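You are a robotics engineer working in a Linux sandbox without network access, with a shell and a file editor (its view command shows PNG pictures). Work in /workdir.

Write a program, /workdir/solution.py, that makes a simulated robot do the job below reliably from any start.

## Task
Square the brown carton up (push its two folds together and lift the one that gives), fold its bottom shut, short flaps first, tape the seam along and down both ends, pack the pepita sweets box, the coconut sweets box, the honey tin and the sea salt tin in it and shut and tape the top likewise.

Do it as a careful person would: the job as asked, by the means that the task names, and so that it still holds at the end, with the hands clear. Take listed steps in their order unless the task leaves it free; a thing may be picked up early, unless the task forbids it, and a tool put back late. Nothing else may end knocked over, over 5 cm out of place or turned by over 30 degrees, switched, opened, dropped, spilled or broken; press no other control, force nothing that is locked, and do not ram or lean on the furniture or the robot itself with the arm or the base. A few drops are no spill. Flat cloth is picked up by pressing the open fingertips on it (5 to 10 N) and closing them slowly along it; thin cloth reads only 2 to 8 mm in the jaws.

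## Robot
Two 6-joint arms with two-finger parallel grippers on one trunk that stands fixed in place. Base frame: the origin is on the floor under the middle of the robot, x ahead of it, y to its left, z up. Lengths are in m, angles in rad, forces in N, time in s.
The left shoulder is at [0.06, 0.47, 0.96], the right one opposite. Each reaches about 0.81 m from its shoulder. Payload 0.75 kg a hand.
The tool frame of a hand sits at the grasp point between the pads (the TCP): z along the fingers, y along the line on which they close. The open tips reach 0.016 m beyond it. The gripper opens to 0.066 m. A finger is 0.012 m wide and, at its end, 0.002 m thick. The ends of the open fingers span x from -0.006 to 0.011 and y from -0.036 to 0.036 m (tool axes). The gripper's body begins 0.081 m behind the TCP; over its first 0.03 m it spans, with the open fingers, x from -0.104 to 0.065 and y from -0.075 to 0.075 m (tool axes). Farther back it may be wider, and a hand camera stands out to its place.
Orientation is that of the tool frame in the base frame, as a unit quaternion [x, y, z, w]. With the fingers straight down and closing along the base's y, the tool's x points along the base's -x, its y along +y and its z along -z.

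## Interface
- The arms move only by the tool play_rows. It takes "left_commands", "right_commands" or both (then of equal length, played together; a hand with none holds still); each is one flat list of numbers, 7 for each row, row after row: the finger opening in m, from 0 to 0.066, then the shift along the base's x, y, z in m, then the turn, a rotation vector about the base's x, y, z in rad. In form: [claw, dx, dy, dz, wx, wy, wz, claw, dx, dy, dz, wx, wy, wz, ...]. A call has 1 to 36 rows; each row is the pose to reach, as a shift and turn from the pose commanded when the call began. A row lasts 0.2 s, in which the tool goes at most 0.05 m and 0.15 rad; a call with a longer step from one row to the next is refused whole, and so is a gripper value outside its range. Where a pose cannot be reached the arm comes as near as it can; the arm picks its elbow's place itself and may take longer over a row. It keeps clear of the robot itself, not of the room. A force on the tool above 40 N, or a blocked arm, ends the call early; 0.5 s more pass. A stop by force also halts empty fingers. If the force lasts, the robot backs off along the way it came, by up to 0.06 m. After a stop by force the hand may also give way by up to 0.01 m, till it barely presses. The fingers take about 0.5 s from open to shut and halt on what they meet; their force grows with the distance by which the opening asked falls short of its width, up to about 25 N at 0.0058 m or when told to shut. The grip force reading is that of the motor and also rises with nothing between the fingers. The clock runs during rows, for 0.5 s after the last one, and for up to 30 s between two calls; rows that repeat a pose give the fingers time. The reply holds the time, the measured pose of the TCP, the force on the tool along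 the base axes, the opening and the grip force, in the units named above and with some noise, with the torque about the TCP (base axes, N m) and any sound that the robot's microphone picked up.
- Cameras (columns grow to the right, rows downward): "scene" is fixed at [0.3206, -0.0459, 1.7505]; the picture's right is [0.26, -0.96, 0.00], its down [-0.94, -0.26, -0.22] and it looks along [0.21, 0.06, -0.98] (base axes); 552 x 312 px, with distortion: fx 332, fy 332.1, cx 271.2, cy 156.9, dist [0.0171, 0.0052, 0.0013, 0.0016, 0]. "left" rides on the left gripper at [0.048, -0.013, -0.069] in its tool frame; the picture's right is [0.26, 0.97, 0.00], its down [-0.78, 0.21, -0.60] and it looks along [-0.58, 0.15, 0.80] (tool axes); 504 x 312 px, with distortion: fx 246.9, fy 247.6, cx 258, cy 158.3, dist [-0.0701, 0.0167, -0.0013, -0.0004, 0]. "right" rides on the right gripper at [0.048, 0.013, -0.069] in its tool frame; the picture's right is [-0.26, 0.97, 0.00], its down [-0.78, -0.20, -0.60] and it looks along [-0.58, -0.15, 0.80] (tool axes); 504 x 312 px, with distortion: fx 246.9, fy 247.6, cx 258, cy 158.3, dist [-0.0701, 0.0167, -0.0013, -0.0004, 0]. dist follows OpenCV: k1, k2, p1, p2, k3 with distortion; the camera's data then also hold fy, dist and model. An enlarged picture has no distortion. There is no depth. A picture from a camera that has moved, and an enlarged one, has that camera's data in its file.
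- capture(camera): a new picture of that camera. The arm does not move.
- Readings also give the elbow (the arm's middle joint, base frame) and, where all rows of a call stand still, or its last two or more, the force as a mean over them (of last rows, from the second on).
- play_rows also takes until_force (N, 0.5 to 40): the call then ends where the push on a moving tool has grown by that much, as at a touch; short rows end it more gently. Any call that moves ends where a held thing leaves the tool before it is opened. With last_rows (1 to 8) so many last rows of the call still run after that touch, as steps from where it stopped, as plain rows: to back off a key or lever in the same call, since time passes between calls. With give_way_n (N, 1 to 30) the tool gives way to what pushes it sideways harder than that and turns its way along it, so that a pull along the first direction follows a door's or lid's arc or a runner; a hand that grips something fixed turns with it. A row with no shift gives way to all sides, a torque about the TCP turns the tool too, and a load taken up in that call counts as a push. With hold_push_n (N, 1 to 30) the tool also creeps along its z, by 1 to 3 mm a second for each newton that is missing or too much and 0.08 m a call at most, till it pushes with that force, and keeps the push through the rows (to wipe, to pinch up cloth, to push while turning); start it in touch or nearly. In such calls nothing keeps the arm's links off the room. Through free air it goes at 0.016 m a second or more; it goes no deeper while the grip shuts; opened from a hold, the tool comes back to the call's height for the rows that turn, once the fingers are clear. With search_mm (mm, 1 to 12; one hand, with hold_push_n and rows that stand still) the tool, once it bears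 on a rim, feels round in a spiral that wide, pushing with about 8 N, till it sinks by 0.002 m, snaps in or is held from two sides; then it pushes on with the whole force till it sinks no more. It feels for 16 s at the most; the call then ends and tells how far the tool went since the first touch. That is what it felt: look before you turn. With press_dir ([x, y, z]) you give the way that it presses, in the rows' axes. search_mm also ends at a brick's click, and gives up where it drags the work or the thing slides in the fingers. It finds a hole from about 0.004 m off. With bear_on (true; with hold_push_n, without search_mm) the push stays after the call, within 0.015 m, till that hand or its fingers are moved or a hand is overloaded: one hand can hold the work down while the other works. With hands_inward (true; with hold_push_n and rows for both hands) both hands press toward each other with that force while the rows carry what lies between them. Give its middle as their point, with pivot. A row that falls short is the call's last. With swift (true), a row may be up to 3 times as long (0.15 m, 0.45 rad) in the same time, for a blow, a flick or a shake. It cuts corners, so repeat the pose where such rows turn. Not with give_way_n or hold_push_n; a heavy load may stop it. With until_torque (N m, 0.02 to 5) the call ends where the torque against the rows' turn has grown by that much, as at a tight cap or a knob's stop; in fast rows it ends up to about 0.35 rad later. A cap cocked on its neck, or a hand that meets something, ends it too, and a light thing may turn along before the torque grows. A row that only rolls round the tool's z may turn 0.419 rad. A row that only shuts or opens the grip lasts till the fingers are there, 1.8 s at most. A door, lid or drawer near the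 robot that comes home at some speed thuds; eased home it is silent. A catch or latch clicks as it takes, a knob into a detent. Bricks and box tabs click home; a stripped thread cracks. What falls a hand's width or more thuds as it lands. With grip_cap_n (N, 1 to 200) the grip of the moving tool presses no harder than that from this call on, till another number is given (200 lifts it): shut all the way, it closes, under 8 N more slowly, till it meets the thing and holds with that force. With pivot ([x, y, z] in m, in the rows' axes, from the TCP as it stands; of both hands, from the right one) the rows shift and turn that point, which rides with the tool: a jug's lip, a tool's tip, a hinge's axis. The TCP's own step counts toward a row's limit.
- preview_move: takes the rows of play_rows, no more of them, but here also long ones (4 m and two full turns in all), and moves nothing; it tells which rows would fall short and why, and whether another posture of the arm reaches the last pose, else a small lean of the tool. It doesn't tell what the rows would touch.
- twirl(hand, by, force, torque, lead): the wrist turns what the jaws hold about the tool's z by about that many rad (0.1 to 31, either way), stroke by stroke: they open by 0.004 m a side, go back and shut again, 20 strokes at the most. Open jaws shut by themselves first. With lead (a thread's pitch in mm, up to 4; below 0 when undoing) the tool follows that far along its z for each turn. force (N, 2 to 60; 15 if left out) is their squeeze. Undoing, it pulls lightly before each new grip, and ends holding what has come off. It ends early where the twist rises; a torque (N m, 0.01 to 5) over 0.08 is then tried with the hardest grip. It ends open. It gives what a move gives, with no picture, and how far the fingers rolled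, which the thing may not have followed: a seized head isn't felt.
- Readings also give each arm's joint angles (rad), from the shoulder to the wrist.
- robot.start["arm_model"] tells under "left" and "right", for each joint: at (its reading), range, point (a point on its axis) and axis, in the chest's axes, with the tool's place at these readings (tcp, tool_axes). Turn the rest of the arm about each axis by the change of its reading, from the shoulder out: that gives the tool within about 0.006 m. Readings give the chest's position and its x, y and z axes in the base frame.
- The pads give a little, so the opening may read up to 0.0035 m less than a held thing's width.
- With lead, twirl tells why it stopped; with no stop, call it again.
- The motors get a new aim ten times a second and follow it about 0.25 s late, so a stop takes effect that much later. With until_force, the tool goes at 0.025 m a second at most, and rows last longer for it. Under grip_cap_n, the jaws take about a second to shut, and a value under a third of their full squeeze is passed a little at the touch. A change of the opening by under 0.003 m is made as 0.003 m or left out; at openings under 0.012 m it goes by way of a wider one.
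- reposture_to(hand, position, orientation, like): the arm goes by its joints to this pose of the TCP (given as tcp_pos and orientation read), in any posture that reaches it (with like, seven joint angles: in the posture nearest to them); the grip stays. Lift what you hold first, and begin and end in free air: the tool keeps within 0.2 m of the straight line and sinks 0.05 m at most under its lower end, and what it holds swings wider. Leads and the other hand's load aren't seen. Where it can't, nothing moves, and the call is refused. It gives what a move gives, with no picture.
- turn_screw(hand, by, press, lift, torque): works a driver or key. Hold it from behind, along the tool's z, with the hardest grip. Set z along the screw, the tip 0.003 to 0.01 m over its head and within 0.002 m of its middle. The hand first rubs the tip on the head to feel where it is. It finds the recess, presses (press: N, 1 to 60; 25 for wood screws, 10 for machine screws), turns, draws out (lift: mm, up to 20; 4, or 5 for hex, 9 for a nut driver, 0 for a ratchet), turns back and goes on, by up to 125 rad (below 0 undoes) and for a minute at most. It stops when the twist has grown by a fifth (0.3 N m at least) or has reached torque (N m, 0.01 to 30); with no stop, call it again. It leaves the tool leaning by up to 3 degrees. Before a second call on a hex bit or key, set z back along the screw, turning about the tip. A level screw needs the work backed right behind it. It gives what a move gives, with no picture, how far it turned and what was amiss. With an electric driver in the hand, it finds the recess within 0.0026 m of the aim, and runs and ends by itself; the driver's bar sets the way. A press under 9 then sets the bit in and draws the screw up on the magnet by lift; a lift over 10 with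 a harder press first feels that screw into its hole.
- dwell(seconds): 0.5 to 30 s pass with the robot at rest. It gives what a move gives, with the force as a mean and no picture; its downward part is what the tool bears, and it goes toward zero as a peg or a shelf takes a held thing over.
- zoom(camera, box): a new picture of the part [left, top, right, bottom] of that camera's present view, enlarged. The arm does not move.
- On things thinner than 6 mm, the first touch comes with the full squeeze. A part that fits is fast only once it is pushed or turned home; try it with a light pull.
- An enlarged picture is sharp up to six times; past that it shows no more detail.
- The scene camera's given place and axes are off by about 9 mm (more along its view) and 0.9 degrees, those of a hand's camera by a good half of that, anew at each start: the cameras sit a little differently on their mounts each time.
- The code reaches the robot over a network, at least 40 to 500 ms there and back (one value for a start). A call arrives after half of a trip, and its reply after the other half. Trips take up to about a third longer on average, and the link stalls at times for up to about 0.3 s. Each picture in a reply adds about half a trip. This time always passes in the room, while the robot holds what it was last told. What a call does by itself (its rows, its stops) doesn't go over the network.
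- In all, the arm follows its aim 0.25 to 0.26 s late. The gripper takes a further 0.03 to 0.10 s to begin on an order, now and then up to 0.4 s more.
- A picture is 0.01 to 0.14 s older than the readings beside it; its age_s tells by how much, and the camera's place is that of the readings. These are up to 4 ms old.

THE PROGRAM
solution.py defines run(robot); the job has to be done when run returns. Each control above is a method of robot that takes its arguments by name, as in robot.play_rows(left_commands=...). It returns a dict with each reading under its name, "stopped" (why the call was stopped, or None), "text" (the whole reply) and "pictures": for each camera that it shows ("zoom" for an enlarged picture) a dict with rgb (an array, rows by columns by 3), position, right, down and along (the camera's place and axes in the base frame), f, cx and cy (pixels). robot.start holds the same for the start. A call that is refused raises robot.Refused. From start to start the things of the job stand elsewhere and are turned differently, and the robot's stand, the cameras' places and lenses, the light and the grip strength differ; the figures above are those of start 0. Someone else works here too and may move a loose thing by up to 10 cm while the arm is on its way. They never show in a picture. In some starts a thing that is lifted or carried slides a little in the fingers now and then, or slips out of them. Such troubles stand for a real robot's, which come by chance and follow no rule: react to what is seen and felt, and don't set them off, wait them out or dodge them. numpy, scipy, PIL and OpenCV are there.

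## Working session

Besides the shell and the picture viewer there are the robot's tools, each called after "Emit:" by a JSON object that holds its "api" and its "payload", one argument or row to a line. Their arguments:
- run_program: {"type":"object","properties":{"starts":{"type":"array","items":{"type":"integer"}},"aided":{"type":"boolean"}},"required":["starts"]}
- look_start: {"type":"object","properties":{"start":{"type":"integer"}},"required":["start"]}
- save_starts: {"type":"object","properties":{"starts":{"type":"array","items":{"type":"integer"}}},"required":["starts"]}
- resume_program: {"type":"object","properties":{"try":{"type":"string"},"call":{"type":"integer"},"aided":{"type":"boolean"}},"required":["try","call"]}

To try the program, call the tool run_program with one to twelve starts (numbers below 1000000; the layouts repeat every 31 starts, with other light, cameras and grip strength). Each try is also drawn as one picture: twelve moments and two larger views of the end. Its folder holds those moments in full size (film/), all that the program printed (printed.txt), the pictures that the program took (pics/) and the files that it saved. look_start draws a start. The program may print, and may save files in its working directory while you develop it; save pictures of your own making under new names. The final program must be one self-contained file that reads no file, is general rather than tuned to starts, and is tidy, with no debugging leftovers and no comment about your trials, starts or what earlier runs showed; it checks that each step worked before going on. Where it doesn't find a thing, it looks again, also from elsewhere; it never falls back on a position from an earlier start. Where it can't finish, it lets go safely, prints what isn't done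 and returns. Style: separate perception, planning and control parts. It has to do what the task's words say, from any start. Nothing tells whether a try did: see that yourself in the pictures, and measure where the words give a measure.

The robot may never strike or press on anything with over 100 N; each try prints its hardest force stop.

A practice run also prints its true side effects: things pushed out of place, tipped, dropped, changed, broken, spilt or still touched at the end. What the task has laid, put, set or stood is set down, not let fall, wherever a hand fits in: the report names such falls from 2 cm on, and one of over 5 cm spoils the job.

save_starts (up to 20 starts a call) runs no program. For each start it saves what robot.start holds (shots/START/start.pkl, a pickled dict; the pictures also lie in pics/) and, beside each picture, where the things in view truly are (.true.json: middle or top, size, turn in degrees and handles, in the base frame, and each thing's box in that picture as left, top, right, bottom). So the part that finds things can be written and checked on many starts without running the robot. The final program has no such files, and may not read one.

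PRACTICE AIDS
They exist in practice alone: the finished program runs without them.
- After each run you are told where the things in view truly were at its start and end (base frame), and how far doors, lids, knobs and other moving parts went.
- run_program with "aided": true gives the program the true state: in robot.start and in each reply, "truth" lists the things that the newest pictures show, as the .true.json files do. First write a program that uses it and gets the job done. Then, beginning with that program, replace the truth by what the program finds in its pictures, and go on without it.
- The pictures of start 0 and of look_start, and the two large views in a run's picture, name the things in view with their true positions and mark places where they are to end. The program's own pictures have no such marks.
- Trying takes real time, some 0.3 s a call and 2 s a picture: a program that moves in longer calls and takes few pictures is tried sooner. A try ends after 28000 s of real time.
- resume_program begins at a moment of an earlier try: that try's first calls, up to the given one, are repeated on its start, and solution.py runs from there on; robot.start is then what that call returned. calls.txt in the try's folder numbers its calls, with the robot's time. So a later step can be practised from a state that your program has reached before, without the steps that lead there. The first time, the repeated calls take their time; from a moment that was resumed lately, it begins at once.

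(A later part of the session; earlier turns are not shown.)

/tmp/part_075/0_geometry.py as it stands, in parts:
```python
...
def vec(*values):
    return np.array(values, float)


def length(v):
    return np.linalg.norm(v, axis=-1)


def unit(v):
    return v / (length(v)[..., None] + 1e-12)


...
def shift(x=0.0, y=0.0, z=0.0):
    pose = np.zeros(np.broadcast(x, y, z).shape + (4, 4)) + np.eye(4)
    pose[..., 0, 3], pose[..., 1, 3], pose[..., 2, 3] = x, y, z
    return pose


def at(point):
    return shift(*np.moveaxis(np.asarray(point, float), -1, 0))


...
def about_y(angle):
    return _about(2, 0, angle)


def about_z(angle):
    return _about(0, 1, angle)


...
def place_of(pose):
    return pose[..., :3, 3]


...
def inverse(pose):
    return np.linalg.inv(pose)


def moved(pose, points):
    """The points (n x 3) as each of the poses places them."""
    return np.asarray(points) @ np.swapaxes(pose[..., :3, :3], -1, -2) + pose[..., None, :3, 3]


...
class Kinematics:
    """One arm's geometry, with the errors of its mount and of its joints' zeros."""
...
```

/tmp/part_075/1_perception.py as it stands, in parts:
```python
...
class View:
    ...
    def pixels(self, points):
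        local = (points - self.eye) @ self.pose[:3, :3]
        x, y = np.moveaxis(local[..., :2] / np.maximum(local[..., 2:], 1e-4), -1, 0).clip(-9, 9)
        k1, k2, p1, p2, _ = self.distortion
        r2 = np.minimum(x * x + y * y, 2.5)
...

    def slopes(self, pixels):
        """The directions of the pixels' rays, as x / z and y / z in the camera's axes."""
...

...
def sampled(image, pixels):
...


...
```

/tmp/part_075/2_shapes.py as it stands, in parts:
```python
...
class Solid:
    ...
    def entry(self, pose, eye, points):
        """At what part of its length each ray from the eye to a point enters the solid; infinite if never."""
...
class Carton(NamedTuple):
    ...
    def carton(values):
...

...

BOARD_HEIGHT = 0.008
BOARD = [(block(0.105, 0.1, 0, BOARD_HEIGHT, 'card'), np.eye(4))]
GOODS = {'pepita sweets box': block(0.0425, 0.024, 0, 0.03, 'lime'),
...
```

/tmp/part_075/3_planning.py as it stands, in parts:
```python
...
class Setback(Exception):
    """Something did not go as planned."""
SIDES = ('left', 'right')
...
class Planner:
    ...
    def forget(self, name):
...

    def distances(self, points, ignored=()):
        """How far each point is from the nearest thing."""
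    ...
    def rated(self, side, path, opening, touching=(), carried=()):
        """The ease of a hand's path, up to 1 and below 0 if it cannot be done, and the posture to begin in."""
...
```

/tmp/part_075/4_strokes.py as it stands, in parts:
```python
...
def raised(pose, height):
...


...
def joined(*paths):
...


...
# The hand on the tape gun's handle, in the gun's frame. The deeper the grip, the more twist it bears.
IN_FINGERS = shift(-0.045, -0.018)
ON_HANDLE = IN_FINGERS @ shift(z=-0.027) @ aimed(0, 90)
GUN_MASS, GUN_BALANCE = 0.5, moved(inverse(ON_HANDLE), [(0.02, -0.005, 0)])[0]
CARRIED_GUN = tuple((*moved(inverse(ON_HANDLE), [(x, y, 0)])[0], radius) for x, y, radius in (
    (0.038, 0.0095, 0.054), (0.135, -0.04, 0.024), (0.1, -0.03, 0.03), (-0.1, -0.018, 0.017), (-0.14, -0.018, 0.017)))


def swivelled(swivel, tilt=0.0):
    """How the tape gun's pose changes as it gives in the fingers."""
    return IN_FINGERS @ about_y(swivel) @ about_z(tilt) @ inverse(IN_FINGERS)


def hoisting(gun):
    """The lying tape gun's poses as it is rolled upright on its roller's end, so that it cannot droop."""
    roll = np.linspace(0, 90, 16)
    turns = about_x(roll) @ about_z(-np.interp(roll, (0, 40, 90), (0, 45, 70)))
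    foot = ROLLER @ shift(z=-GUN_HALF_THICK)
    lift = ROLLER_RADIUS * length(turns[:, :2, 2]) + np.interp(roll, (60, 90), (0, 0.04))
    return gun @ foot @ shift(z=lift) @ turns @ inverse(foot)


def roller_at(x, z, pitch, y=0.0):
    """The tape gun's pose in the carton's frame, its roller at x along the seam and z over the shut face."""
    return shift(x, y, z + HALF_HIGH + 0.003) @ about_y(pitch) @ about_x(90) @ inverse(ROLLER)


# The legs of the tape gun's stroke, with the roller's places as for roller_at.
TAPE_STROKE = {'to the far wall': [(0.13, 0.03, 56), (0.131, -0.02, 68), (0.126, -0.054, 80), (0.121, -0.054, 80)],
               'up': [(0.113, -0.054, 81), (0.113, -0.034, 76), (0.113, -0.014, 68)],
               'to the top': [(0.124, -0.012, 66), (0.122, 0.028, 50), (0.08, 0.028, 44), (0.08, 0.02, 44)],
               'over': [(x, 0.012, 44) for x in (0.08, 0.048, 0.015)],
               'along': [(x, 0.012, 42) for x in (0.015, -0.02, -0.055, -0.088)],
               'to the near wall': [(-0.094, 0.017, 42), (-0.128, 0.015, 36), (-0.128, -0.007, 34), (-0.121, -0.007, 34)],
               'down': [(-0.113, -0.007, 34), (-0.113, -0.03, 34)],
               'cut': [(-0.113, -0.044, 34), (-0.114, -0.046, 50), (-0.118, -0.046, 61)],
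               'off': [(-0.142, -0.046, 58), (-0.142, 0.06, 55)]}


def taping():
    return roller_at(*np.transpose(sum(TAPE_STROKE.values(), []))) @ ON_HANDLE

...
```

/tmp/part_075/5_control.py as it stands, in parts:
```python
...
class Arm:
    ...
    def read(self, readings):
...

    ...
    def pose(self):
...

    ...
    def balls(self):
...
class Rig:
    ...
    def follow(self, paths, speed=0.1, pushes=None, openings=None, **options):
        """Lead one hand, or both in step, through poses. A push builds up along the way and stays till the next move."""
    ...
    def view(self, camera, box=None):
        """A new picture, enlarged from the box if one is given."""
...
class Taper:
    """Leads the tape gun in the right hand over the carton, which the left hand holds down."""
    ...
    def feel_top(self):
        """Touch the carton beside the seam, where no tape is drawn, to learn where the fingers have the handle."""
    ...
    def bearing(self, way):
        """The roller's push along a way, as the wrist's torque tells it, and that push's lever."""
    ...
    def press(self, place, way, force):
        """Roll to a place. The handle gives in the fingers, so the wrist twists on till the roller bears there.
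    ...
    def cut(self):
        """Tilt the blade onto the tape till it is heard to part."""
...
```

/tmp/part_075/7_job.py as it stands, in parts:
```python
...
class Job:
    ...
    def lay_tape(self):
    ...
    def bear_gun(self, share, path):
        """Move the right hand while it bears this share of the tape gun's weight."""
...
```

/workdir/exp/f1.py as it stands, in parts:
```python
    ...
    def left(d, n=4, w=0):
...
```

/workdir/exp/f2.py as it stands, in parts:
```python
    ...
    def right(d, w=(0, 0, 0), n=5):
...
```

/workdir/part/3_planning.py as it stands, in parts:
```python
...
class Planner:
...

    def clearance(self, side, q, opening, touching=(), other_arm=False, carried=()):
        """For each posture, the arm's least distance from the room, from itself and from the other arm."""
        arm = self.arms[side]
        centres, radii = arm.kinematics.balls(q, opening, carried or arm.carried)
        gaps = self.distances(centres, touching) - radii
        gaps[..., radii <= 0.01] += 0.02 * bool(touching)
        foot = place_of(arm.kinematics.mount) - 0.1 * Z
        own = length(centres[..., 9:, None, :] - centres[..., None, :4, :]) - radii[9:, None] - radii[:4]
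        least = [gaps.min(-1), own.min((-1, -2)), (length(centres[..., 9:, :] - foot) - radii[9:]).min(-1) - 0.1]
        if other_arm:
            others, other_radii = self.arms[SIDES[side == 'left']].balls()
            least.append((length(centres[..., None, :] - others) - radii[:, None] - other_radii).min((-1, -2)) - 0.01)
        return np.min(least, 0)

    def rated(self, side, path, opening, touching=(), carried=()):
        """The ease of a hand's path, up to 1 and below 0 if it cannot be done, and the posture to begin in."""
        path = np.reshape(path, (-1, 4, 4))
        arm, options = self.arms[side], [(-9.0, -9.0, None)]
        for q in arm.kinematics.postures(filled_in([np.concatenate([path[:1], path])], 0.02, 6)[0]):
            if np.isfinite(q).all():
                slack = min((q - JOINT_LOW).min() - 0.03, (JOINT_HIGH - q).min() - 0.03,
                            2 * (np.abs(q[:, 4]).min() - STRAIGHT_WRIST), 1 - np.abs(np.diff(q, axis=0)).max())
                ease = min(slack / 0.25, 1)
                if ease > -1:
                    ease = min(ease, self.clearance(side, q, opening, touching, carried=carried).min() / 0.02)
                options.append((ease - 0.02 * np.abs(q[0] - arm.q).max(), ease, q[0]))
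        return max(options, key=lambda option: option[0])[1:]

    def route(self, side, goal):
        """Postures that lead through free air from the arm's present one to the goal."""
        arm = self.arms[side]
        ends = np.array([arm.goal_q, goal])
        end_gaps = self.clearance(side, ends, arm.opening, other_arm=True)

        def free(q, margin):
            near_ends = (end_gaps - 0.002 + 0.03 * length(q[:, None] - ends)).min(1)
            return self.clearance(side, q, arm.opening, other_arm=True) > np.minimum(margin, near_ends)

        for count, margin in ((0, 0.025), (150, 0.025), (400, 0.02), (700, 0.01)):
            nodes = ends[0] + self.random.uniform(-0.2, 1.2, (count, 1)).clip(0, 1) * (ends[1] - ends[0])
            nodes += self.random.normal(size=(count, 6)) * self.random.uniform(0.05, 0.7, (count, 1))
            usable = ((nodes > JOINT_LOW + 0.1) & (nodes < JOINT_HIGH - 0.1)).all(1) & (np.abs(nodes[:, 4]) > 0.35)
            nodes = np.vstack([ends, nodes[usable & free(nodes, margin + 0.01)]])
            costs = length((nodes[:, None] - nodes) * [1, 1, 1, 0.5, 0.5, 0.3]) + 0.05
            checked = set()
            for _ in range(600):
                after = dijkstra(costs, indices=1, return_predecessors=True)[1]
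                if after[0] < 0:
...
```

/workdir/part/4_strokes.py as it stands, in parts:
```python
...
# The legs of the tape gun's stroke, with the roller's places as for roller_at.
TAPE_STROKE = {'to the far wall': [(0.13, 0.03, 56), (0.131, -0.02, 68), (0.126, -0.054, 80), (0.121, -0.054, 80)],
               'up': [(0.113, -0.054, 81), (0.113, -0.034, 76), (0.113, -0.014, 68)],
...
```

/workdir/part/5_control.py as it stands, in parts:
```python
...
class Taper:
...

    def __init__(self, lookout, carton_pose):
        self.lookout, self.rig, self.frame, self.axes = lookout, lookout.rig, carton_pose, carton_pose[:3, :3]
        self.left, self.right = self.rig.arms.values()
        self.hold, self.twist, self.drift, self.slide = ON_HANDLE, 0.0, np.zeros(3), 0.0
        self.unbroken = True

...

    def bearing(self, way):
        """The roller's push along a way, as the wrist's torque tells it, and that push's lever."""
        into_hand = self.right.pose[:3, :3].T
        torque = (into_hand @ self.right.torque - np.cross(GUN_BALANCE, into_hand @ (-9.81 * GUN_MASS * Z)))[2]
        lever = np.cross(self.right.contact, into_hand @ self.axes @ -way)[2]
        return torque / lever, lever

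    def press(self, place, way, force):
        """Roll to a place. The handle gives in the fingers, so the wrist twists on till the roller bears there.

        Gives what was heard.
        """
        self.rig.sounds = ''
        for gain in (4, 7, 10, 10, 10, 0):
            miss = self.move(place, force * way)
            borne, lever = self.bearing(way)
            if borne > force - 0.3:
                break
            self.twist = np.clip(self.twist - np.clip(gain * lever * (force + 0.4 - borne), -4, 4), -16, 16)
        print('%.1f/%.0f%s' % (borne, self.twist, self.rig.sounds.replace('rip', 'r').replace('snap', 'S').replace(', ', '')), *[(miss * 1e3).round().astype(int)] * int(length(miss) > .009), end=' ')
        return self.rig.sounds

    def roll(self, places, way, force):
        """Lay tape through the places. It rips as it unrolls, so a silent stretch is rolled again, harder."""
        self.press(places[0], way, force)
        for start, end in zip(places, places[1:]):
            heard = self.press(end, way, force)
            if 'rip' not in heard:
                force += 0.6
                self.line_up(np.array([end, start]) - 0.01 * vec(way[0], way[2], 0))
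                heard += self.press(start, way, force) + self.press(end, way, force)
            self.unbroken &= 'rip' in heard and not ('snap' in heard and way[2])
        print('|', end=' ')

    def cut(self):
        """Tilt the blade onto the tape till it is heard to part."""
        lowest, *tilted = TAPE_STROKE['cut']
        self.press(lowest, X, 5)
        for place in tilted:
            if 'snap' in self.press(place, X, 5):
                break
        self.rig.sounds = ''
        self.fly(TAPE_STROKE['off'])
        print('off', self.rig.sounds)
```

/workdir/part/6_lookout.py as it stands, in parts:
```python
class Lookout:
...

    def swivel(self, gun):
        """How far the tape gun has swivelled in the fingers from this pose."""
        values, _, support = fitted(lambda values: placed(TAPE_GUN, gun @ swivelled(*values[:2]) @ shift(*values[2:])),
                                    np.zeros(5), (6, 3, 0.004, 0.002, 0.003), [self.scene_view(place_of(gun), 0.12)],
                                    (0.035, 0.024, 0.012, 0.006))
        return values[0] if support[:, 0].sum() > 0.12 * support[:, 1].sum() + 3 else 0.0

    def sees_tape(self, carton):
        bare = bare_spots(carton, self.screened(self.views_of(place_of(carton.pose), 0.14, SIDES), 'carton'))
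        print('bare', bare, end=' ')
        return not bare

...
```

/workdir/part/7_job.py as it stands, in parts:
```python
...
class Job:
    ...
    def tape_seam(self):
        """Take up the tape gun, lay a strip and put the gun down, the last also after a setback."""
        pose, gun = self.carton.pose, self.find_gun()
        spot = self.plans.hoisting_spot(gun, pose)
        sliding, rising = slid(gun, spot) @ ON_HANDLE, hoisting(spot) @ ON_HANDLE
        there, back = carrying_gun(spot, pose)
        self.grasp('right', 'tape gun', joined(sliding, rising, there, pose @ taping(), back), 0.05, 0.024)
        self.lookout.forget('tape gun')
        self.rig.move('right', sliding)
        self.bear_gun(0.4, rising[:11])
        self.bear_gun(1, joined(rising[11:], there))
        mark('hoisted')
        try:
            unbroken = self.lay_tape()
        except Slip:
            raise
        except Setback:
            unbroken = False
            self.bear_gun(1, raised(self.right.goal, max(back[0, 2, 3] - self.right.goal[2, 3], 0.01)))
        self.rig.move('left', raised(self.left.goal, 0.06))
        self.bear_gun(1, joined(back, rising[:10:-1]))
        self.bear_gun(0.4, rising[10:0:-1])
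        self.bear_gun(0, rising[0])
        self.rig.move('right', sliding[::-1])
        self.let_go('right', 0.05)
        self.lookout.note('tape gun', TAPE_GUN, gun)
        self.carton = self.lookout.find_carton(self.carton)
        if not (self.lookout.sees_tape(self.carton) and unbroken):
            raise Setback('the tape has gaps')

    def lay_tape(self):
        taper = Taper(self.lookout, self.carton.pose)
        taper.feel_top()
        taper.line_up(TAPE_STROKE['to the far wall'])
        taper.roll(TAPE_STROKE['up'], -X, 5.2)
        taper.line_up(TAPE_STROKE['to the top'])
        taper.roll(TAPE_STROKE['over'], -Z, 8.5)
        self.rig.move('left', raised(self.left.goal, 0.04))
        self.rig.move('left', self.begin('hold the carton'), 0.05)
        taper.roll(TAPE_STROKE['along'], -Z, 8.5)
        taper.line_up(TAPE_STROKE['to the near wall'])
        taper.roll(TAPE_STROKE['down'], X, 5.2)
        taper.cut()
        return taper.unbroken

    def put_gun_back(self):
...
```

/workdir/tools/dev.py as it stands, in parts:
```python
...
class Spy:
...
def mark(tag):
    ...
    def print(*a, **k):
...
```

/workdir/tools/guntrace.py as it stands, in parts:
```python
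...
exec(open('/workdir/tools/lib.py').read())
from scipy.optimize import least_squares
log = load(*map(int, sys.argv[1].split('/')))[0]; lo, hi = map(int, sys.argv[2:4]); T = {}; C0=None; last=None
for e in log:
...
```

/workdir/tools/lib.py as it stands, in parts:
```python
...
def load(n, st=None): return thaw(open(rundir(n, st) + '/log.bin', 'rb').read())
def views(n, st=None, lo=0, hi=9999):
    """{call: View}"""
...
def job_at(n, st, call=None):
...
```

```bash
cd /workdir; sed -n 95,192p part/0_geometry.py
```

```text
    return np.asarray(points) @ np.swapaxes(pose[..., :3, :3], -1, -2) + pose[..., None, :3, 3]


def aimed(azimuth, pitch, roll=0.0):
    """A hand that points to the azimuth and down by the pitch; unrolled, its camera is underneath."""
    return about_z(azimuth) @ about_y(90 + np.asarray(pitch)) @ about_z(roll)


def filled_in(paths, step, turn):
    """Paths of equal length with poses put in, so that no step is over `step` m or `turn` degrees."""
    paths = [np.asarray(path) for path in paths]
    shifts = [np.diff(place_of(path), axis=0) for path in paths]
    turns = [turn_of(path[1:] @ inverse(path[:-1])) for path in paths]
    counts = np.maximum(length(np.array(shifts)) / step, np.degrees(length(np.array(turns))) / turn)
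    counts = np.maximum(np.ceil(counts.max(axis=0) - 1e-6), 1).astype(int)
    leg = np.repeat(np.arange(len(counts)), counts)
    part = np.concatenate([np.arange(1, n + 1) / n for n in counts])[:, None]
    result = []
    for path, along, around in zip(paths, shifts, turns):
        poses = turned(around[leg] * part) @ path[leg]
        poses[:, :3, 3] = place_of(path[leg]) + along[leg] * part
        result.append(np.concatenate([path[:1], poses]))
    return result


OPEN = 0.066
FINGERTIPS = shift(0.002, 0, 0.016)
JOINT_LOW = vec(-3.054, -1.815, 0.35, -3.054, -1.833, -3.054)
JOINT_HIGH = vec(3.054, 1.222, 2.9, 3.054, 2.199, 3.054)
JOINT_GIVE = vec(14, 2.6, 2.85, 12.4, 7.3, 10) * 1e-3      # rad per N m
JOINT_DRAG = vec(5, 10.3, 7, 3.2, 2.5, 5) * 1e-3           # rad by which friction holds a joint back
LINK_MASSES = ((1, 0.8, (0.042, 0, 0.21)), (2, 0.75, (0, 0, 0.18)), (6, 0.8, (-0.02, 0, -0.121)))


class Kinematics:
    """One arm's geometry, with the errors of its mount and of its joints' zeros."""

    UPPER_ARM = shift(0.0595, 0, 0.3)
    FOREARM = shift(0, 0, 0.3)
    HAND = shift(0, 0, 0.1998) @ FINGERTIPS

    def __init__(self, side, errors=np.zeros(12)):
        self.mirror = -1.0 if side == 'left' else 1.0
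        self.signs = vec(self.mirror, 1, 1, self.mirror, 1, self.mirror)
        self.zeros = errors[:6]
        self.mount = at(vec(0.06, -0.47 * self.mirror, 0.96) + errors[6:9]) @ turned(errors[9:12])

    def links(self, q):
        """The poses of the six joints and of the hand."""
        a = np.moveaxis(np.degrees((q + self.zeros) * self.signs), -1, 0)
        steps = (self.mount @ about_z(a[0]), about_y(a[1]), self.UPPER_ARM @ about_y(a[2]),
                 self.FOREARM @ about_z(a[3]), about_y(a[4]), about_z(a[5]), self.HAND)
        return list(itertools.accumulate(steps, np.matmul))

    def hand(self, q):
        return self.links(q)[6]

    def postures(self, hand):
        """The two sets of joint angles that reach each pose; not numbers where it is out of reach."""
        wrist = inverse(self.mount) @ hand @ inverse(self.HAND)
        x, y, z = np.moveaxis(place_of(wrist), -1, 0)
        upper, fore, kink = math.hypot(0.0595, 0.3), 0.3, math.atan2(0.0595, 0.3)
        cos = (x * x + y * y + z * z - upper ** 2 - fore ** 2) / (2 * upper * fore)
        bend = np.arccos(np.where(np.abs(cos) <= 1, cos, np.nan))
        waist = np.arctan2(y, x)
        lean = np.arctan2(np.hypot(x, y), z) - np.arctan2(fore * np.sin(bend), upper + fore * cos)
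        rest = about_y(-np.degrees(lean + bend)) @ about_z(-np.degrees(waist)) @ wrist
        both = [np.stack([waist, lean - kink, bend + kink,
                          np.arctan2(k * rest[..., 1, 2], k * rest[..., 0, 2]),
                          k * np.arccos(np.clip(rest[..., 2, 2], -1, 1)),
                          np.arctan2(k * rest[..., 2, 1], -k * rest[..., 2, 0])], -1) for k in (1, -1)]
        return np.array(both) * self.signs - self.zeros

    def torques(self, links, link, point, force):
        """What a force at a point of one link does to the joints."""
        joints = np.stack(links[:6], -3)
        axes = np.stack([joints[..., i, :3, k] for i, k in enumerate((2, 1, 1, 2, 1, 2))], -2)
        levers = moved(links[link], [point]) - place_of(joints)
        moments = np.cross(levers, np.asarray(force)[..., None, :])
        return (moments * axes).sum(-1) * self.signs * (np.arange(6) <= link)

    def balls(self, q, opening, carried=()):
        """Centres and radii of balls that cover the arm, and what it carries, at each posture."""
        fingers = [(x, side * (opening / 2 + y), z, r) for side in (-1, 1) for x, y, z, r in (
            (0, 0.002, -0.006, 0.006), (-0.001, 0.005, -0.021, 0.010),
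            (-0.002, 0.009, -0.043, 0.017), (-0.002, 0.01, -0.071, 0.025))]
        rail = [(-0.017, y, -0.101, 0.027) for y in (-0.055, -0.02, 0.02, 0.055)]
        body = [(-0.057, 0, -0.136, 0.03), (-0.092, 0, -0.131, 0.032), (0.046, 0.013 * self.mirror, -0.086, 0.02),
                (0, 0, -0.14, 0.04), (0, 0, -0.18, 0.04), (0, 0, -0.216, 0.042)]
        upper_arm = [(0, 0, z, 0.055) for z in (0.05, 0.13, 0.21, 0.29)]
        forearm = [(0, 0, 0, 0.06)] + [(0, 0, z, 0.042) for z in (0.07, 0.13, 0.19, 0.25)]
        links = self.links(q)
        groups = [(links[1], np.array(upper_arm)), (links[2], np.array(forearm)),
                  (links[6], np.array(fingers + rail + body + list(carried)))]
        return (np.concatenate([moved(pose, group[:, :3]) for pose, group in groups], -2),
                np.concatenate([group[:, 3] for _, group in groups]))
```

```bash
cd /workdir; python3 - <<'E'
exec(open('tools/lib.py').read())
log=load(75,18)[0]
for e in log:
    if 978<=e['n']<=983 or 994<=e['n']<=997 or 1010<=e['n']<=1012 or 1024<=e['n']<=1029:
        if 'left_joint angles' in e: print(e['n'],e['name'],np.delete(e['left_joint angles'],2).round(2),[v for k,v in e.items() if 'reach' in k],(place_of(e['arms']['left'][0]-e['arms']['left'][1])*1e3).round(), e['where'][-25:])
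E
sed -n 14,19p runs/075_start18/out.txt | cut -c1-200; sed -n 45,59p runs/075_start18/out.txt | cut -c1-170; sed -n '981,982p' runs/075_start18/calls.txt | cut -c1-300
```

```text
979 play_rows [1.18 0.2  1.97 1.41 0.25 0.3 ] [] [ 1.  2. -1.] 4>approach:1865>go>travel
980 reposture_to [ 1.33  0.7   1.62  0.99 -0.31  0.83] [] [-0. -0. -2.] oach:1865>go>travel>swing
981 play_rows [ 1.33  0.72  1.61  0.98 -0.32  0.84] ["row 1 (row 1: the arm would meet the robot's body; short by 0.021 m and 0.07 rad)"] [  1. -13. -18.] 4>approach:1865>go>travel
982 play_rows [ 1.33  0.58  1.58  1.41 -0.28  0.38] [] [-1.  5. -6.] t:1846>withdraw:1855>move
983 reposture_to [0.94 0.24 1.69 1.   0.25 0.22] [] [-2. -0.  1.] draw:1857>go>travel>swing
994 play_rows [1.09 0.41 1.54 0.57 0.25 0.26] [] [ 2. -0. -0.] 4>approach:1865>go>travel
995 reposture_to [ 1.29  0.62  1.45  0.86 -0.26  0.91] [] [ 3.  1. -2.] oach:1865>go>travel>swing
996 play_rows [ 1.35  0.77  1.51  0.91 -0.42  0.98] ["row 6 (row 6: the arm would meet the robot's body; short by 0.039 m and 0.105 rad)"] [ -5.  14. -38.] 4>approach:1865>go>travel
997 play_rows [ 1.38  0.53  1.62  1.18 -0.38  0.69] [] [ 1.  3. -6.] t:1846>withdraw:1855>move
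1010 play_rows [1.14 0.37 1.76 0.71 0.32 0.44] [] [ 1.  1. -1.] 4>approach:1865>go>travel
1011 reposture_to [ 1.32  0.73  1.58  0.85 -0.29  0.87] [] [ 2.  1. -2.] oach:1865>go>travel>swing
1012 play_rows [ 1.35  0.78  1.56  0.87 -0.38  0.92] ["row 1 (row 1: the arm would meet the robot's body; short by 0.006 m and 0.035 rad)"] [ 2. -1. -7.] 4>approach:1865>go>travel
1026 play_rows [ 0.83 -0.11  1.76  0.11  1.06 -0.07] [] [1. 5. 0.] 4>approach:1865>go>travel
1029 play_rows [ 0.83 -0.11  1.76  0.11  1.06 -0.07] [] [ 1.  5. -1.] 4>nip_near_flap:2023>move
bare 6 435 SETBACK the tape has gaps attempt:1842>seal:2192>tape_seam:2111
Setback: the tape has gaps
453 held LW=87 [ 1 -2 13] [0 0 3] [1 0 0] [ 0 -1  2]
465 SETBACK the carton is not as it should be attempt:1842>seal:2190>hold_flaps:2081>find_carton
Setback: the carton is not as it should be
482 locked LW=87 [0 1 6] [-1  0  3] [0 0 0] [-2  0  2]
910 t1314 creased carton [ 0.413 -0.144  0.784] yaw -7.6 sk -3 fl [46  2  1  1] | true [ 0.413 -0.073  0.782] -8.0 LW=87 LTA=42 RTF=45 STA=77 TTA=117
933 t1346 creased carton [ 0.416 -0.146  0.784] yaw -11.0 sk -3 fl [46  1 42  1] | true [ 0.42  -0.076  0.782] -11.0 LTF=40 LW=87 LTA=42 RTF=45 STA=77 TTA=117
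957 t1381 moved carton [ 0.415 -0.138  0.784] yaw -7.3 sk -3 fl [46  1 41  1] | true [ 0.414 -0.068  0.782] -7.0 LTF=40 LW=87 LTA=42 RTF=45 STA=77 TTA=117
969 nipped 0.0180 LTF=144 LW=87 RTF=45 [0 0 0] [-2  2  2] [0 0 1] [-4  4  3]
978 t1415 nipped carton [ 0.414 -0.137  0.784] yaw -8.6 sk -3 fl [46  1 88  1] | true [ 0.415 -0.066  0.782] -9.0 LTF=86 LW=87 LTA=42 RTF=45 STA=77 TTA=117
981 SETBACK left hand out of reach, approached as far as the arm can attempt:1842>seal:2189>fold_long_flaps:2062>hold_far_flap:2050>begin:1984>approach:1865>go>travel
Setback: left hand out of reach, approached as far as the arm can
996 SETBACK left hand out of reach, approached as far as the arm can attempt:1842>seal:2189>fold_long_flaps:2062>hold_far_flap:2050>begin:1984>approach:1865>go>travel
Setback: left hand out of reach, approached as far as the arm can
1012 SETBACK left hand out of reach, approached as far as the arm can attempt:1842>seal:2189>fold_long_flaps:2062>hold_far_flap:2050>begin:1984>approach:1865>go>travel
Setback: left hand out of reach, approached as far as the arm can
1034 nipped 0.0186 LTF=148 LW=87 RTF=45 [0 0 0] [-1 -5  0] [2 1 0] [-1  1 -1]
1043 t1534 nipped carton [ 0.417 -0.137  0.784] yaw -9.1 sk -3 fl [46  1 91  1] | true [ 0.418 -0.066  0.782] -9.0 LW=87 LTA=42 RTF=45 STA=77 TTA=117
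1077 locked LW=87 RTF=94 [-1  1  5] [0 0 1] [-1  0  2] [1 1 0]
1094 held FTF=89 LW=87 [-2  2 12] [1 3 0] [ 1  0 -1] [-1  1  1]
981 1423.6 s play_rows
982 1425.6 s play_rows
```

```bash
cd /workdir; python3 - <<'E'
exec(open('tools/lib.py').read())
log=load(75,18)[0]; job=job_at(75,18,978); P=job.planner; K=Kinematics('left')
def gaps(K,q,o=0):
    c,r=K.balls(q,o); g=P.distances(c,set(P.boxes)-{'platform','mast'})-r; i=np.argsort(g)[:3]
    return [(int(k),round(g[k]*1e3),c[k].round(3).tolist()) for k in i]
for e in log:
    if e['n'] in (980,981,995,996,1011,1012): print(e['n'],gaps(K,np.delete(e['left_joint angles'],2)))
# least gaps reached without complaint
for r in ((75,18),(75,7),(75,12),(75,3),(72,)):
    rows=[]
    for e in load(*r)[0]:
        for s in SIDES:
            if s+'_joint angles' in e: g=gaps(Kinematics(s),np.delete(e[s+'_joint angles'],2))[0]; rows.append((g[1],g[0],s[0],e['n']))
    seen=set(); print(r,[x for x in sorted(rows) if x[1:3] not in seen and not seen.add(x[1:3])][:7])
E
```

```text
980 [(20, 10, [0.216, -0.026, 0.838]), (19, 32, [0.228, -0.041, 0.868]), (16, 34, [0.232, -0.075, 0.861])]
981 [(20, 8, [0.215, -0.03, 0.835]), (19, 29, [0.226, -0.045, 0.864]), (16, 31, [0.23, -0.079, 0.858])]
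995 [(4, 74, [0.122, 0.256, 1.169]), (20, 93, [0.246, -0.072, 0.933]), (3, 97, [0.107, 0.308, 1.196])]
996 [(20, 8, [0.214, -0.062, 0.839]), (19, 32, [0.225, -0.071, 0.871]), (24, 37, [0.199, -0.057, 0.907])]
1011 [(20, 15, [0.222, -0.035, 0.834]), (24, 33, [0.205, -0.039, 0.901]), (23, 33, [0.19, -0.107, 0.885])]
1012 [(20, 8, [0.215, -0.042, 0.818]), (24, 15, [0.197, -0.044, 0.886]), (23, 20, [0.187, -0.114, 0.872])]
(75, 18) [(7, 24, 'l', 1047), (8, 20, 'l', 981), (9, 17, 'r', 1279), (21, 13, 'l', 1338), (21, 23, 'l', 769), (24, 9, 'l', 1344), (24, 23, 'r', 142)]
(75, 7) [(9, 17, 'r', 927), (9, 23, 'r', 142), (18, 20, 'l', 258), (37, 25, 'l', 785), (48, 4, 'l', 189), (51, 26, 'l', 794), (69, 23, 'l', 124)]
(75, 12) [(22, 20, 'l', 244), (26, 26, 'r', 144), (28, 25, 'l', 793), (31, 17, 'r', 919), (37, 4, 'l', 192), (40, 26, 'l', 799), (61, 24, 'l', 788)]
(75, 3) [(26, 20, 'l', 239), (39, 4, 'l', 194), (55, 23, 'r', 143), (64, 17, 'r', 450), (65, 25, 'r', 148), (93, 6, 'l', 236), (94, 8, 'l', 34)]
(72,) [(61, 26, 'r', 1141), (64, 20, 'l', 962), (66, 26, 'l', 879), (80, 17, 'r', 1131), (90, 0, 'l', 731), (99, 0, 'r', 661), (104, 3, 'r', 1058)]
```

```bash
cd /workdir; cp -r part /tmp/part_077; python3 - <<'E'
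import re
def sub(f,a,b):
    s=open(f).read(); assert s.count(a)==1,(f,a[:50],s.count(a)); open(f,'w').write(s.replace(a,b))
sub('part/2_shapes.py','''BOARD_HEIGHT = 0.008
''','''IN_FINGERS = shift(-0.045, -0.018)


def given_way(swivel, tilt, slide, sink):
    """How the tape gun's pose changes as it gives in the fingers."""
    return IN_FINGERS @ shift(slide, 0, sink) @ about_y(swivel) @ about_z(tilt) @ inverse(IN_FINGERS)


def handle_rays(view, gun):
    """Rays from the holding hand's camera past the tape gun's handle: two on each side and one at its front end."""
    red, green, _ = np.log(view.smooth + 0.04).transpose(2, 0, 1)
    u, v = view.pixels(place_of(gun @ IN_FINGERS @ shift(-0.008, 0, 0.012))).astype(int)
    redness = (red - green) / max(np.median((red - green)[v - 25:v + 25, u - 10:u + 10]), 0.4)
    _, labels = cv2.connectedComponents(cv2.morphologyEx(np.uint8(redness > 0.65), cv2.MORPH_OPEN, np.ones((9, 9))))
    handle, rows, rays = labels == (labels[v, u] or -1), np.arange(3, 105), []
    if not handle[rows].any(1).all():
        raise Setback('the tape gun is not to be seen in the hand')
    steps = length(cv2.Sobel(view.smooth ** 0.5, -1, 1, 0))
    steps = np.sqrt(np.maximum(steps - cv2.blur(steps, (9, 1)), 0))
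    for way in (-1, 1):        # the sheen on a side hides its colour, so its edge is sought farther out
        x, y = view.slopes([(np.flatnonzero(handle[row])[-(way > 0)], row) for row in rows]).T
        outward = np.array(list(itertools.product(np.arange(-6, 20, 0.4), repeat=2))) * way / view.focal[0]
        lines = np.polyval(theilslopes(x, y)[:2], y) + np.linspace(*outward.T, len(y)).T
        lines = np.stack(np.broadcast_arrays(lines, y, 1), -1) @ view.pose[:3, :3].T
        rays.extend(lines[sampled(steps, view.pixels(view.eye + lines)).mean(1).argmax(), (10, -10), :])
    spine = moved(gun @ IN_FINGERS, np.outer(np.linspace(0.008, 0.036, 120), X) + 0.012 * Z)
    profile = sampled(cv2.GaussianBlur(redness, (9, 5), 0), view.pixels(spine[None]))[0]
    return unit(np.array([*rays, spine[np.gradient(profile).argmin()] - view.eye]))


class GunWatch:
    """Tells from the holding hand's pictures how the tape gun has given in the fingers since it was grasped."""

    EDGES = np.array([X, X, X, X, Y])

    def __init__(self, view, gun):
        eye, rays = self.sighted(view, gun)
        self.points = eye + rays * (0.01 - eye[2]) / rays[:, 2:]

    @staticmethod
    def sighted(view, gun):
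        return moved(inverse(gun), [view.eye])[0], handle_rays(view, gun) @ gun[:3, :3]

    def give(self, view, gun):
        """The numbers for given_way, where `gun` is the pose that it would have without any."""
        def misfit(values):
            change = given_way(*values)
            across = unit(np.cross(self.EDGES @ change[:3, :3].T, rays))
            gaps = ((moved(change, self.points) - eye) * across).sum(1)
            return np.r_[gaps / (0.0002, 0.0002, 0.0003, 0.0003, 0.0003), values / (10, 3, 0.003, 0.0006)]

        eye, rays = self.sighted(view, gun)
        return least_squares(misfit, np.zeros(4), x_scale=(1, 1, 0.001, 0.001)).x


BOARD_HEIGHT = 0.008
''')
sub('part/4_strokes.py','IN_FINGERS = shift(-0.045, -0.018)\n','')
sub('part/4_strokes.py','''def swivelled(swivel, tilt=0.0):
    """How the tape gun's pose changes as it gives in the fingers."""
    return IN_FINGERS @ about_y(swivel) @ about_z(tilt) @ inverse(IN_FINGERS)


''','')
sub('part/4_strokes.py','''    roll = np.linspace(0, 90, 16)
''','''    roll = np.r_[0:85:7, 90]
''')
sub('part/4_strokes.py','''np.interp(roll, (60, 90), (0, 0.04))''','''0.04 * (roll == 90)''')
E
sed -n 1,25p part/0_geometry.py
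```

```text
"""Square up a flat carton, tape its bottom shut, pack four things in it and tape its top shut.

The file has five parts: geometry and the robot's model, perception, planning, control and the job.
Lengths are in m, forces in N, joint angles in rad and all other angles in degrees. A pose is a
4 x 4 matrix in the base frame, a path is an array of poses, and a hand's pose is that of the point
between its fingertips.
"""
import contextlib
import itertools
import math
from typing import NamedTuple

import cv2
import numpy as np
from scipy import sparse
from scipy.sparse.csgraph import dijkstra
from scipy.spatial.transform import Rotation

# ======================================================================================================
# Geometry and the robot's model
# ======================================================================================================

X, Y, Z = np.eye(3)
```

```bash
cd /workdir; cat > tools/ed.py <<'E'
def sub(f,a,b):
    f='/workdir/part/'+[x for x in __import__('os').listdir('/workdir/part') if x.startswith(f+'_')][0]
    s=open(f).read(); assert s.count(a)==1,(f,a[:60],s.count(a)); open(f,'w').write(s.replace(a,b))
def between(f,a,b,new):
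    f='/workdir/part/'+[x for x in __import__('os').listdir('/workdir/part') if x.startswith(f+'_')][0]
    s=open(f).read(); assert s.count(a)==1,(f,a[:60],s.count(a)); i=s.index(a); j=s.index(b,i+1); open(f,'w').write(s[:i]+new+s[j:])
E
python3 - <<'E'
exec(open('/workdir/tools/ed.py').read())
sub('0','from scipy.sparse.csgraph','from scipy.optimize import least_squares\nfrom scipy.sparse.csgraph')
sub('0','import Rotation\n','import Rotation\nfrom scipy.stats import theilslopes\n')
between('6','    def swivel(','    def sees_tape','')
between('5','    def __init__(self, lookout, carton_pose)','    def bearing(','''    def __init__(self, rig, planner, carton_pose):
        """Begin when the tape gun has just been grasped."""
        self.rig, self.planner, self.frame, self.axes = rig, planner, carton_pose, carton_pose[:3, :3]
        self.left, self.right = rig.arms.values()
        self.watch = GunWatch(*self.sight())
        self.hold, self.twist, self.drift = ON_HANDLE, 0.0, np.zeros(3)

    def sight(self):
        return self.rig.view('right'), self.right.pose @ inverse(ON_HANDLE)

    def move(self, place, push=0 * Z):
        """Bring the roller to a place. The next move makes up for how far from it the hand has ended."""
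        goal = roller_at(*place) @ self.hold @ about_z(self.twist)
        self.rig.follow({'left': self.left.goal, 'right': self.frame @ at(self.drift) @ goal}, 0.05,
                        {'left': self.axes @ vec(-0.4 * push[0], 0, -19 if place[1] < 0 else -16), 'right': self.axes @ push})
        miss = place_of(inverse(self.frame) @ self.right.pose - goal)
        self.drift = np.clip(self.drift - 0.7 * miss, -0.01, 0.01) * (push == 0)
        if length(miss * (push == 0)) > 0.02:
            raise Setback('the tape gun has caught on something')

    def fly(self, places):
        self.twist = 0.0
        for place in places:
            self.move(place)

    def line_up(self, places):
        """Fly through the places, and at the last turn the hand by as much as the gun has given in it."""
        self.fly(places)
        swivel, tilt, slide, sink = self.watch.give(*self.sight())
        print('[sw%.1f %.0f %.0f %.1f]' % (swivel, tilt, slide * 1e3, sink * 1e3), end=' ')
        for part in (1, 0.75, 0.5, 0.25, 0):
            self.hold = inverse(given_way(part * swivel, min(tilt, 0), slide + 0.001, sink)) @ ON_HANDLE
            if self.planner.rated('right', self.frame @ roller_at(*places[-1]) @ self.hold, 0.023, ['carton'])[0] > 0:
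                break
        self.fly(places[-1:])

''')
between('5','    def press(','    def cut(','''    def press(self, place, way, force):
        """Roll to a place. The handle gives in the fingers, so the wrist twists on till the roller bears there.

        Gives what was heard.
        """
        self.rig.sounds = ''
        for gain in (4, 7, 10, 10, 10, 0):
            self.move(place, force * way)
            borne, lever = self.bearing(way)
            if borne > force - 0.3:
                break
            self.twist = np.clip(self.twist - np.clip(gain * lever * (force + 0.4 - borne), -4, 4), -16, 16)
        print('%.1f/%.0f%s' % (borne, self.twist, self.rig.sounds.replace('rip', 'r').replace('snap', 'S').replace(', ', '')), end=' ')
        if borne < 0.5 * force:
            raise Setback('the roller does not bear on the carton')
        return self.rig.sounds

    def roll(self, places, way, force):
        """Lay tape through the places. It rips as it unrolls, so a silent stretch is rolled again, harder."""
        self.press(places[0], way, force)
        for start, end in zip(places, places[1:]):
            heard = self.press(end, way, force)
            if 'rip' not in heard:
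                force += 0.6
                self.line_up(np.array([end, start]) - 0.01 * vec(way[0], way[2], 0))
                heard += self.press(start, way, force) + self.press(end, way, force)
            self.unbroken &= 'rip' in heard and not ('snap' in heard and way[2])
        print('|', end=' ')

''')
sub('5',"        self.hold, self.twist, self.drift = ON_HANDLE, 0.0, np.zeros(3)\n","        self.hold, self.twist, self.drift = ON_HANDLE, 0.0, np.zeros(3)\n        self.unbroken = True\n")
between('7',"        self.lookout.forget('tape gun')","        self.bear_gun(0, rising[0])",'''        taper = Taper(self.rig, self.planner, pose)
        self.lookout.forget('tape gun')
        self.rig.move('right', sliding)
        self.bear_gun(0.4, rising[:-1])
        self.bear_gun(1, joined(rising[-1], there))
        mark('hoisted')
        try:
            self.lay_tape(taper)
        except Slip:
            raise
        except Setback:
            taper.unbroken = False
            self.bear_gun(1, raised(self.right.goal, max(back[0, 2, 3] - self.right.goal[2, 3], 0.01)))
        self.rig.move('left', raised(self.left.goal, 0.06))
        self.bear_gun(1, joined(back, rising[-1]))
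        self.bear_gun(0.4, rising[-2:0:-1])
''')
sub('7','and unbroken):','and taper.unbroken):')
sub('7','''    def lay_tape(self):
        taper = Taper(self.lookout, self.carton.pose)
        taper.feel_top()
        taper.line_up(TAPE_STROKE['to the far wall'])
''','''    def lay_tape(self, taper):
        taper.line_up(TAPE_STROKE['beside'])
        taper.line_up(TAPE_STROKE['to the far wall'])
''')
sub('7','        return taper.unbroken\n','')
sub('4',"TAPE_STROKE = {'to the far","TAPE_STROKE = {'beside': [(0.06, 0.035, 72)],\n               'to the far")
E
cat > /tmp/h.py <<'E'
exec(open('/workdir/tools/lib.py').read())
V=views(77); W=None
for n,v in sorted(V.items(),key=lambda x:x[0]!=378):
    if v.camera!='right' or n<365: continue
    e=v.entry; G0=e['arms']['right'][1]@inverse(ON_HANDLE); W=W or GunWatch(v,G0)
    t=time.time(); x=W.give(v,G0); print(n,(x*[1,1,1e3,1e3]).round(1),'%.2fs'%(time.time()-t),end=' ')
    for g in [t for t in V[n+1].entry['truth'] if t['name']=='red tape gun']:
        d = unit(inverse(G0)[:3, :3] @ (vec(*g['centre']) - g['handles'][0]))
        print('true %.1f %.1f' % (.5-np.degrees(d[2]), np.degrees(np.arctan2(d[1], d[0])) - 10.6))
E
python3 /tmp/h.py
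```

```text
378 [0. 0. 0. 0.] 0.09s true -0.0 0.0
366 [ 0.2  1.7 -0.3  0.1] 0.09s true -1.0 2.3
369 [ 1.2  0.8 -0.2 -0.1] 0.08s true -0.0 2.4
372 [0.7 1.8 0.3 0.1] 0.08s true -0.1 2.5
375 [ 1.2  1.   0.  -0. ] 0.08s true -0.3 2.6
381 [-0.2  0.2  0.2  0.3] 0.08s true -0.0 0.4
387 [-5.   1.5 -2.8 -0.3] 0.08s true -2.6 1.6
390 [-7.3 -0.8 -3.4 -1. ] 0.08s true -5.3 2.0
393 [-6.8 -0.5 -2.4 -1. ] 0.09s true -6.0 2.5
396 [-6.9 -0.5 -2.4 -0.8] 0.09s true -6.2 2.2
399 [-7.5 -0.1 -4.1 -1.1] 0.08s true -5.6 2.4
402 [-6.  -1.5 -2.6 -1.1] 0.08s true -5.3 1.8
405 [-6.8 -1.1 -2.4 -0.9] 0.09s true -5.2 1.6
```

```bash
cd /workdir; python3 - <<'E'
exec(open('/workdir/tools/ed.py').read())
sub('2','def given_way(swivel, tilt, slide, sink):','def given_way(swivel, tilt, *slide):')
sub('2','shift(slide, 0, sink) @ about_y(swivel)','shift(*slide) @ about_y(swivel)')
sub('2','values / (10, 3, 0.003, 0.0006)]','values / (10, 3, 0.003, 0.001, 0.001)]')
sub('2','np.zeros(4), x_scale=(1, 1, 0.001, 0.001)).x',"np.zeros(5), x_scale='jac').x")
sub('5','swivel, tilt, slide, sink = self','swivel, tilt, *slide = self')
sub('5','slide * 1e3, sink * 1e3','slide[0] * 1e3, slide[2] * 1e3')
sub('5','slide + 0.001, sink))','*slide))')
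E
sed -i 's/\[1,1,1e3,1e3\]/[1,1,1e3,1e3,1e3]/' /tmp/h.py; python3 /tmp/h.py
```

```text
378 [0. 0. 0. 0. 0.] 0.08s true -0.0 0.0
366 [ 0.3  1.4 -0.2 -0.2  0.1] 0.10s true -1.0 2.3
369 [ 1.   1.3 -0.3  0.3 -0. ] 0.10s true -0.0 2.4
372 [ 0.7  1.6  0.2 -0.1  0.1] 0.10s true -0.1 2.5
375 [ 1.1  1.2 -0.1  0.1  0. ] 0.10s true -0.3 2.6
381 [-0.2 -0.3  0.  -0.3  0.4] 0.10s true -0.0 0.4
387 [-4.4  1.1 -2.  -0.2 -0.7] 0.09s true -2.6 1.6
390 [-7.6  0.6 -3.3  0.7 -1.3] 0.09s true -5.3 2.0
393 [-7.3  1.1 -2.4  0.9 -1.3] 0.10s true -6.0 2.5
396 [-7.3  0.9 -2.4  0.7 -1. ] 0.10s true -6.2 2.2
399 [-7.5  1.1 -3.5  0.6 -1.5] 0.11s true -5.6 2.4
402 [-6.8  0.4 -2.9  1.  -1.3] 0.10s true -5.3 1.8
405 [-7.6  0.6 -2.7  0.9 -1. ] 0.10s true -5.2 1.6
```

```bash
cd /workdir; python3 - <<'E'
exec(open('/workdir/tools/ed.py').read())
sub('5','(1, 0.75, 0.5, 0.25, 0)','(0.9, 0.7, 0.45, 0.2, 0)')
between('3','    def clearance(','    def rated(','''    def gaps(self, side, q, opening, touching=(), other_arm=False, carried=()):
        """For each posture, how far each of the arm's balls is from the room, from the arm and from the other arm."""
        arm = self.arms[side]
        centres, radii = arm.kinematics.balls(q, opening, carried or arm.carried)
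        gaps = self.distances(centres, touching) + 0.02 * bool(touching) * (radii <= 0.01)
        foot = length(centres[..., 9:, :] - place_of(arm.kinematics.mount) + 0.1 * Z) - 0.1
        upper_arm = (length(centres[..., 9:, None, :] - centres[..., None, :4, :]) - radii[:4]).min(-1)
        gaps[..., 9:] = np.min([gaps[..., 9:], foot, upper_arm], 0)
        if other_arm:
            others, other_radii = self.arms[SIDES[side == 'left']].balls()
            gaps = np.minimum(gaps, (length(centres[..., None, :] - others) - other_radii).min(-1) - 0.01)
        return gaps - radii

    def clearance(self, *arguments, **options):
        return self.gaps(*arguments, **options).min(-1)

''')
between('3','        end_gaps = self.clearance','            nodes = ends[0] +','''        end_gaps = self.gaps(side, ends, arm.opening, other_arm=True)

        def free(q, margin):
            near_ends = (end_gaps - 0.003 + 0.03 * length(q[:, None] - ends)[..., None]).min(1)
            return (self.gaps(side, q, arm.opening, other_arm=True) > np.minimum(margin, near_ends)).all(1)

        for count, margin in ((0, 0.028), (150, 0.028), (400, 0.022), (700, 0.012), (700, 0.003)):
''')
E
cat tools/dry tools/dryall tools/mock.py; tools/mk; time tools/dryall 2>&1 | cut -c1-200
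```

```text
#!/usr/bin/env python3
"""dry START... -- run solution.py on a kinematic mock; perception returns what is expected"""
import sys, os, signal, glob, json, pickle
signal.alarm(560)
G = dict(__name__='sol', glob=glob, json=json, os=os); exec(compile(open('/workdir/solution.py').read(), 'solution.py', 'exec'), G)
exec(open('/workdir/tools/world.py').read().split('\n', 1)[1], G); exec(open('/workdir/tools/mock.py').read(), G)
os.makedirs('/tmp/dry', exist_ok=True); os.chdir('/tmp/dry')
for st in sys.argv[1:]:
    print('--', st, end=' '); G['DEV'].update(log=[], marks={}); G['DEV'].pop('job', 0); G['run'](G['Mock'](int(st)))
#!/bin/bash
cd /workdir; tools/mk; (tools/dry 0 1 2 3 4 5 6 7 8 9 > /tmp/d1 2>&1 &  tools/dry 10 11 12 13 14 15 16 17 18 19 > /tmp/d2 2>&1; wait); cat /tmp/d1 /tmp/d2 | grep -v '^$' | grep -E '^--|Error' | sed 's/The carton is packed and taped shut./ OK/' | cut -c1-170
class Mock:
    class Refused(Exception): pass
    def __init__(s, st):
        s.st = st; s.start = pickle.load(open('/workdir/shots/%d/start.pkl' % st, 'rb')); s.r = dict(s.start, stopped=None, heard='rip'); s.t = 0
        s.r['truth'] = json.load(open('/workdir/shots/3/pics/000_scene.true.json'))['things']; s.held = {k: 0 for k in SIDES}
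    def out(s):
        for k, a in DEV['job'].rig.arms.items():
            s.r[k + '_joint angles'] = np.insert(a.goal_q, 2, 0)
            if a.opening > s.held[k]: s.held[k] = 0
            s.r[k + '_grip_width'] = max(a.opening, s.held[k])
        return dict(s.r, t=round(s.t))
    def play_rows(s, **kw):
        for k in SIDES:
            if k + '_commands' in kw:
                rows = np.reshape(kw[k + '_commands'], (-1, 7)); assert np.isfinite(rows).all() and 0 <= rows[0, 0] <= OPEN
                f = sys._getframe()
                while f and f.f_code.co_name != 'grasp': f = f.f_back
                if f and rows[0, 0] == 0: s.held[k] = f.f_locals['width'] - .002
        s.t += .7 + .2 * len(rows); return s.out()
    def reposture_to(s, **kw): s.t += 2.5; return s.out()
    def dwell(s, seconds): s.t += seconds; return s.out()
    def capture(s, camera): s.t += 1; return dict(pictures=s.start['pictures'])
    def zoom(s, camera, box): s.t += 1; return dict(pictures=dict(zoom=s.start['pictures'][camera]))
def calibrated(views): return Calibration(), None, 0
Lookout.take_stock = lambda self, *a: furnish(self, self.rig.robot.r.st)
def located(shape, views, around, *a, **k): return sys._getframe(1).f_locals['last'], 1
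def measured_carton(expected, *a): return expected, 1
Lookout.confirm = lambda *a: None
def state(tag=''): pass
def compare(tag=''): print(tag[0], end='')

def print(*a, **k):
    if sys._getframe(1).f_code.co_name not in ('press', 'roll', 'feel_top', 'line_up', 'sees_tape', 'cut', 'square_up'): __import__('builtins').print(*a, **k)
def goods(*a): pass
Lookout.find_packed = lambda self, name: np.eye(4)
Lookout.swivel = lambda *a: 0.
def bare_spots(*a): return 0
-- 0 fmssccn254 SETBACK the tape gun is not to be seen in the hand attempt:1887>seal:2236>tape_seam:2135>__init__>__init__>sighted>handle_rays
-- 1 fmssccn254 SETBACK the tape gun is not to be seen in the hand attempt:1887>seal:2236>tape_seam:2135>__init__>__init__>sighted>handle_rays
-- 2 fmssccn266 SETBACK the tape gun is not to be seen in the hand attempt:1887>seal:2236>tape_seam:2135>__init__>__init__>sighted>handle_rays
-- 3 fmssccn254 SETBACK the tape gun is not to be seen in the hand attempt:1887>seal:2236>tape_seam:2135>__init__>__init__>sighted>handle_rays
-- 4 fmssccn254 SETBACK the tape gun is not to be seen in the hand attempt:1887>seal:2236>tape_seam:2135>__init__>__init__>sighted>handle_rays
-- 5 fmssccn254 SETBACK the tape gun is not to be seen in the hand attempt:1887>seal:2236>tape_seam:2135>__init__>__init__>sighted>handle_rays
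-- 6 fmssccn254 SETBACK the tape gun is not to be seen in the hand attempt:1887>seal:2236>tape_seam:2135>__init__>__init__>sighted>handle_rays
-- 7 fmssccn254 SETBACK the tape gun is not to be seen in the hand attempt:1887>seal:2236>tape_seam:2135>__init__>__init__>sighted>handle_rays
-- 8 fmssccn254 SETBACK the tape gun is not to be seen in the hand attempt:1887>seal:2236>tape_seam:2135>__init__>__init__>sighted>handle_rays
-- 9 fmssccn266 SETBACK the tape gun is not to be seen in the hand attempt:1887>seal:2236>tape_seam:2135>__init__>__init__>sighted>handle_rays
-- 10 fmssccn254 SETBACK the tape gun is not to be seen in the hand attempt:1887>seal:2236>tape_seam:2135>__init__>__init__>sighted>handle_rays
-- 11 fmssccn254 SETBACK the tape gun is not to be seen in the hand attempt:1887>seal:2236>tape_seam:2135>__init__>__init__>sighted>handle_rays
-- 12 fmssccn254 SETBACK the tape gun is not to be seen in the hand attempt:1887>seal:2236>tape_seam:2135>__init__>__init__>sighted>handle_rays
-- 13 fmssccn254 SETBACK the tape gun is not to be seen in the hand attempt:1887>seal:2236>tape_seam:2135>__init__>__init__>sighted>handle_rays
-- 14 fmssccn259 SETBACK the tape gun is not to be seen in the hand attempt:1887>seal:2236>tape_seam:2135>__init__>__init__>sighted>handle_rays
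-- 15 fmssccn255 SETBACK the tape gun is not to be seen in the hand attempt:1887>seal:2236>tape_seam:2135>__init__>__init__>sighted>handle_rays
-- 16 fmssccn254 SETBACK the tape gun is not to be seen in the hand attempt:1887>seal:2236>tape_seam:2135>__init__>__init__>sighted>handle_rays
-- 17 fmssccn266 SETBACK the tape gun is not to be seen in the hand attempt:1887>seal:2236>tape_seam:2135>__init__>__init__>sighted>handle_rays
-- 18 fmssccn254 SETBACK the tape gun is not to be seen in the hand attempt:1887>seal:2236>tape_seam:2135>__init__>__init__>sighted>handle_rays
-- 19 fmssccn266 SETBACK the tape gun is not to be seen in the hand attempt:1887>seal:2236>tape_seam:2135>__init__>__init__>sighted>handle_rays
real	2m35.500s
user	4m23.720s
sys	0m3.873s
```

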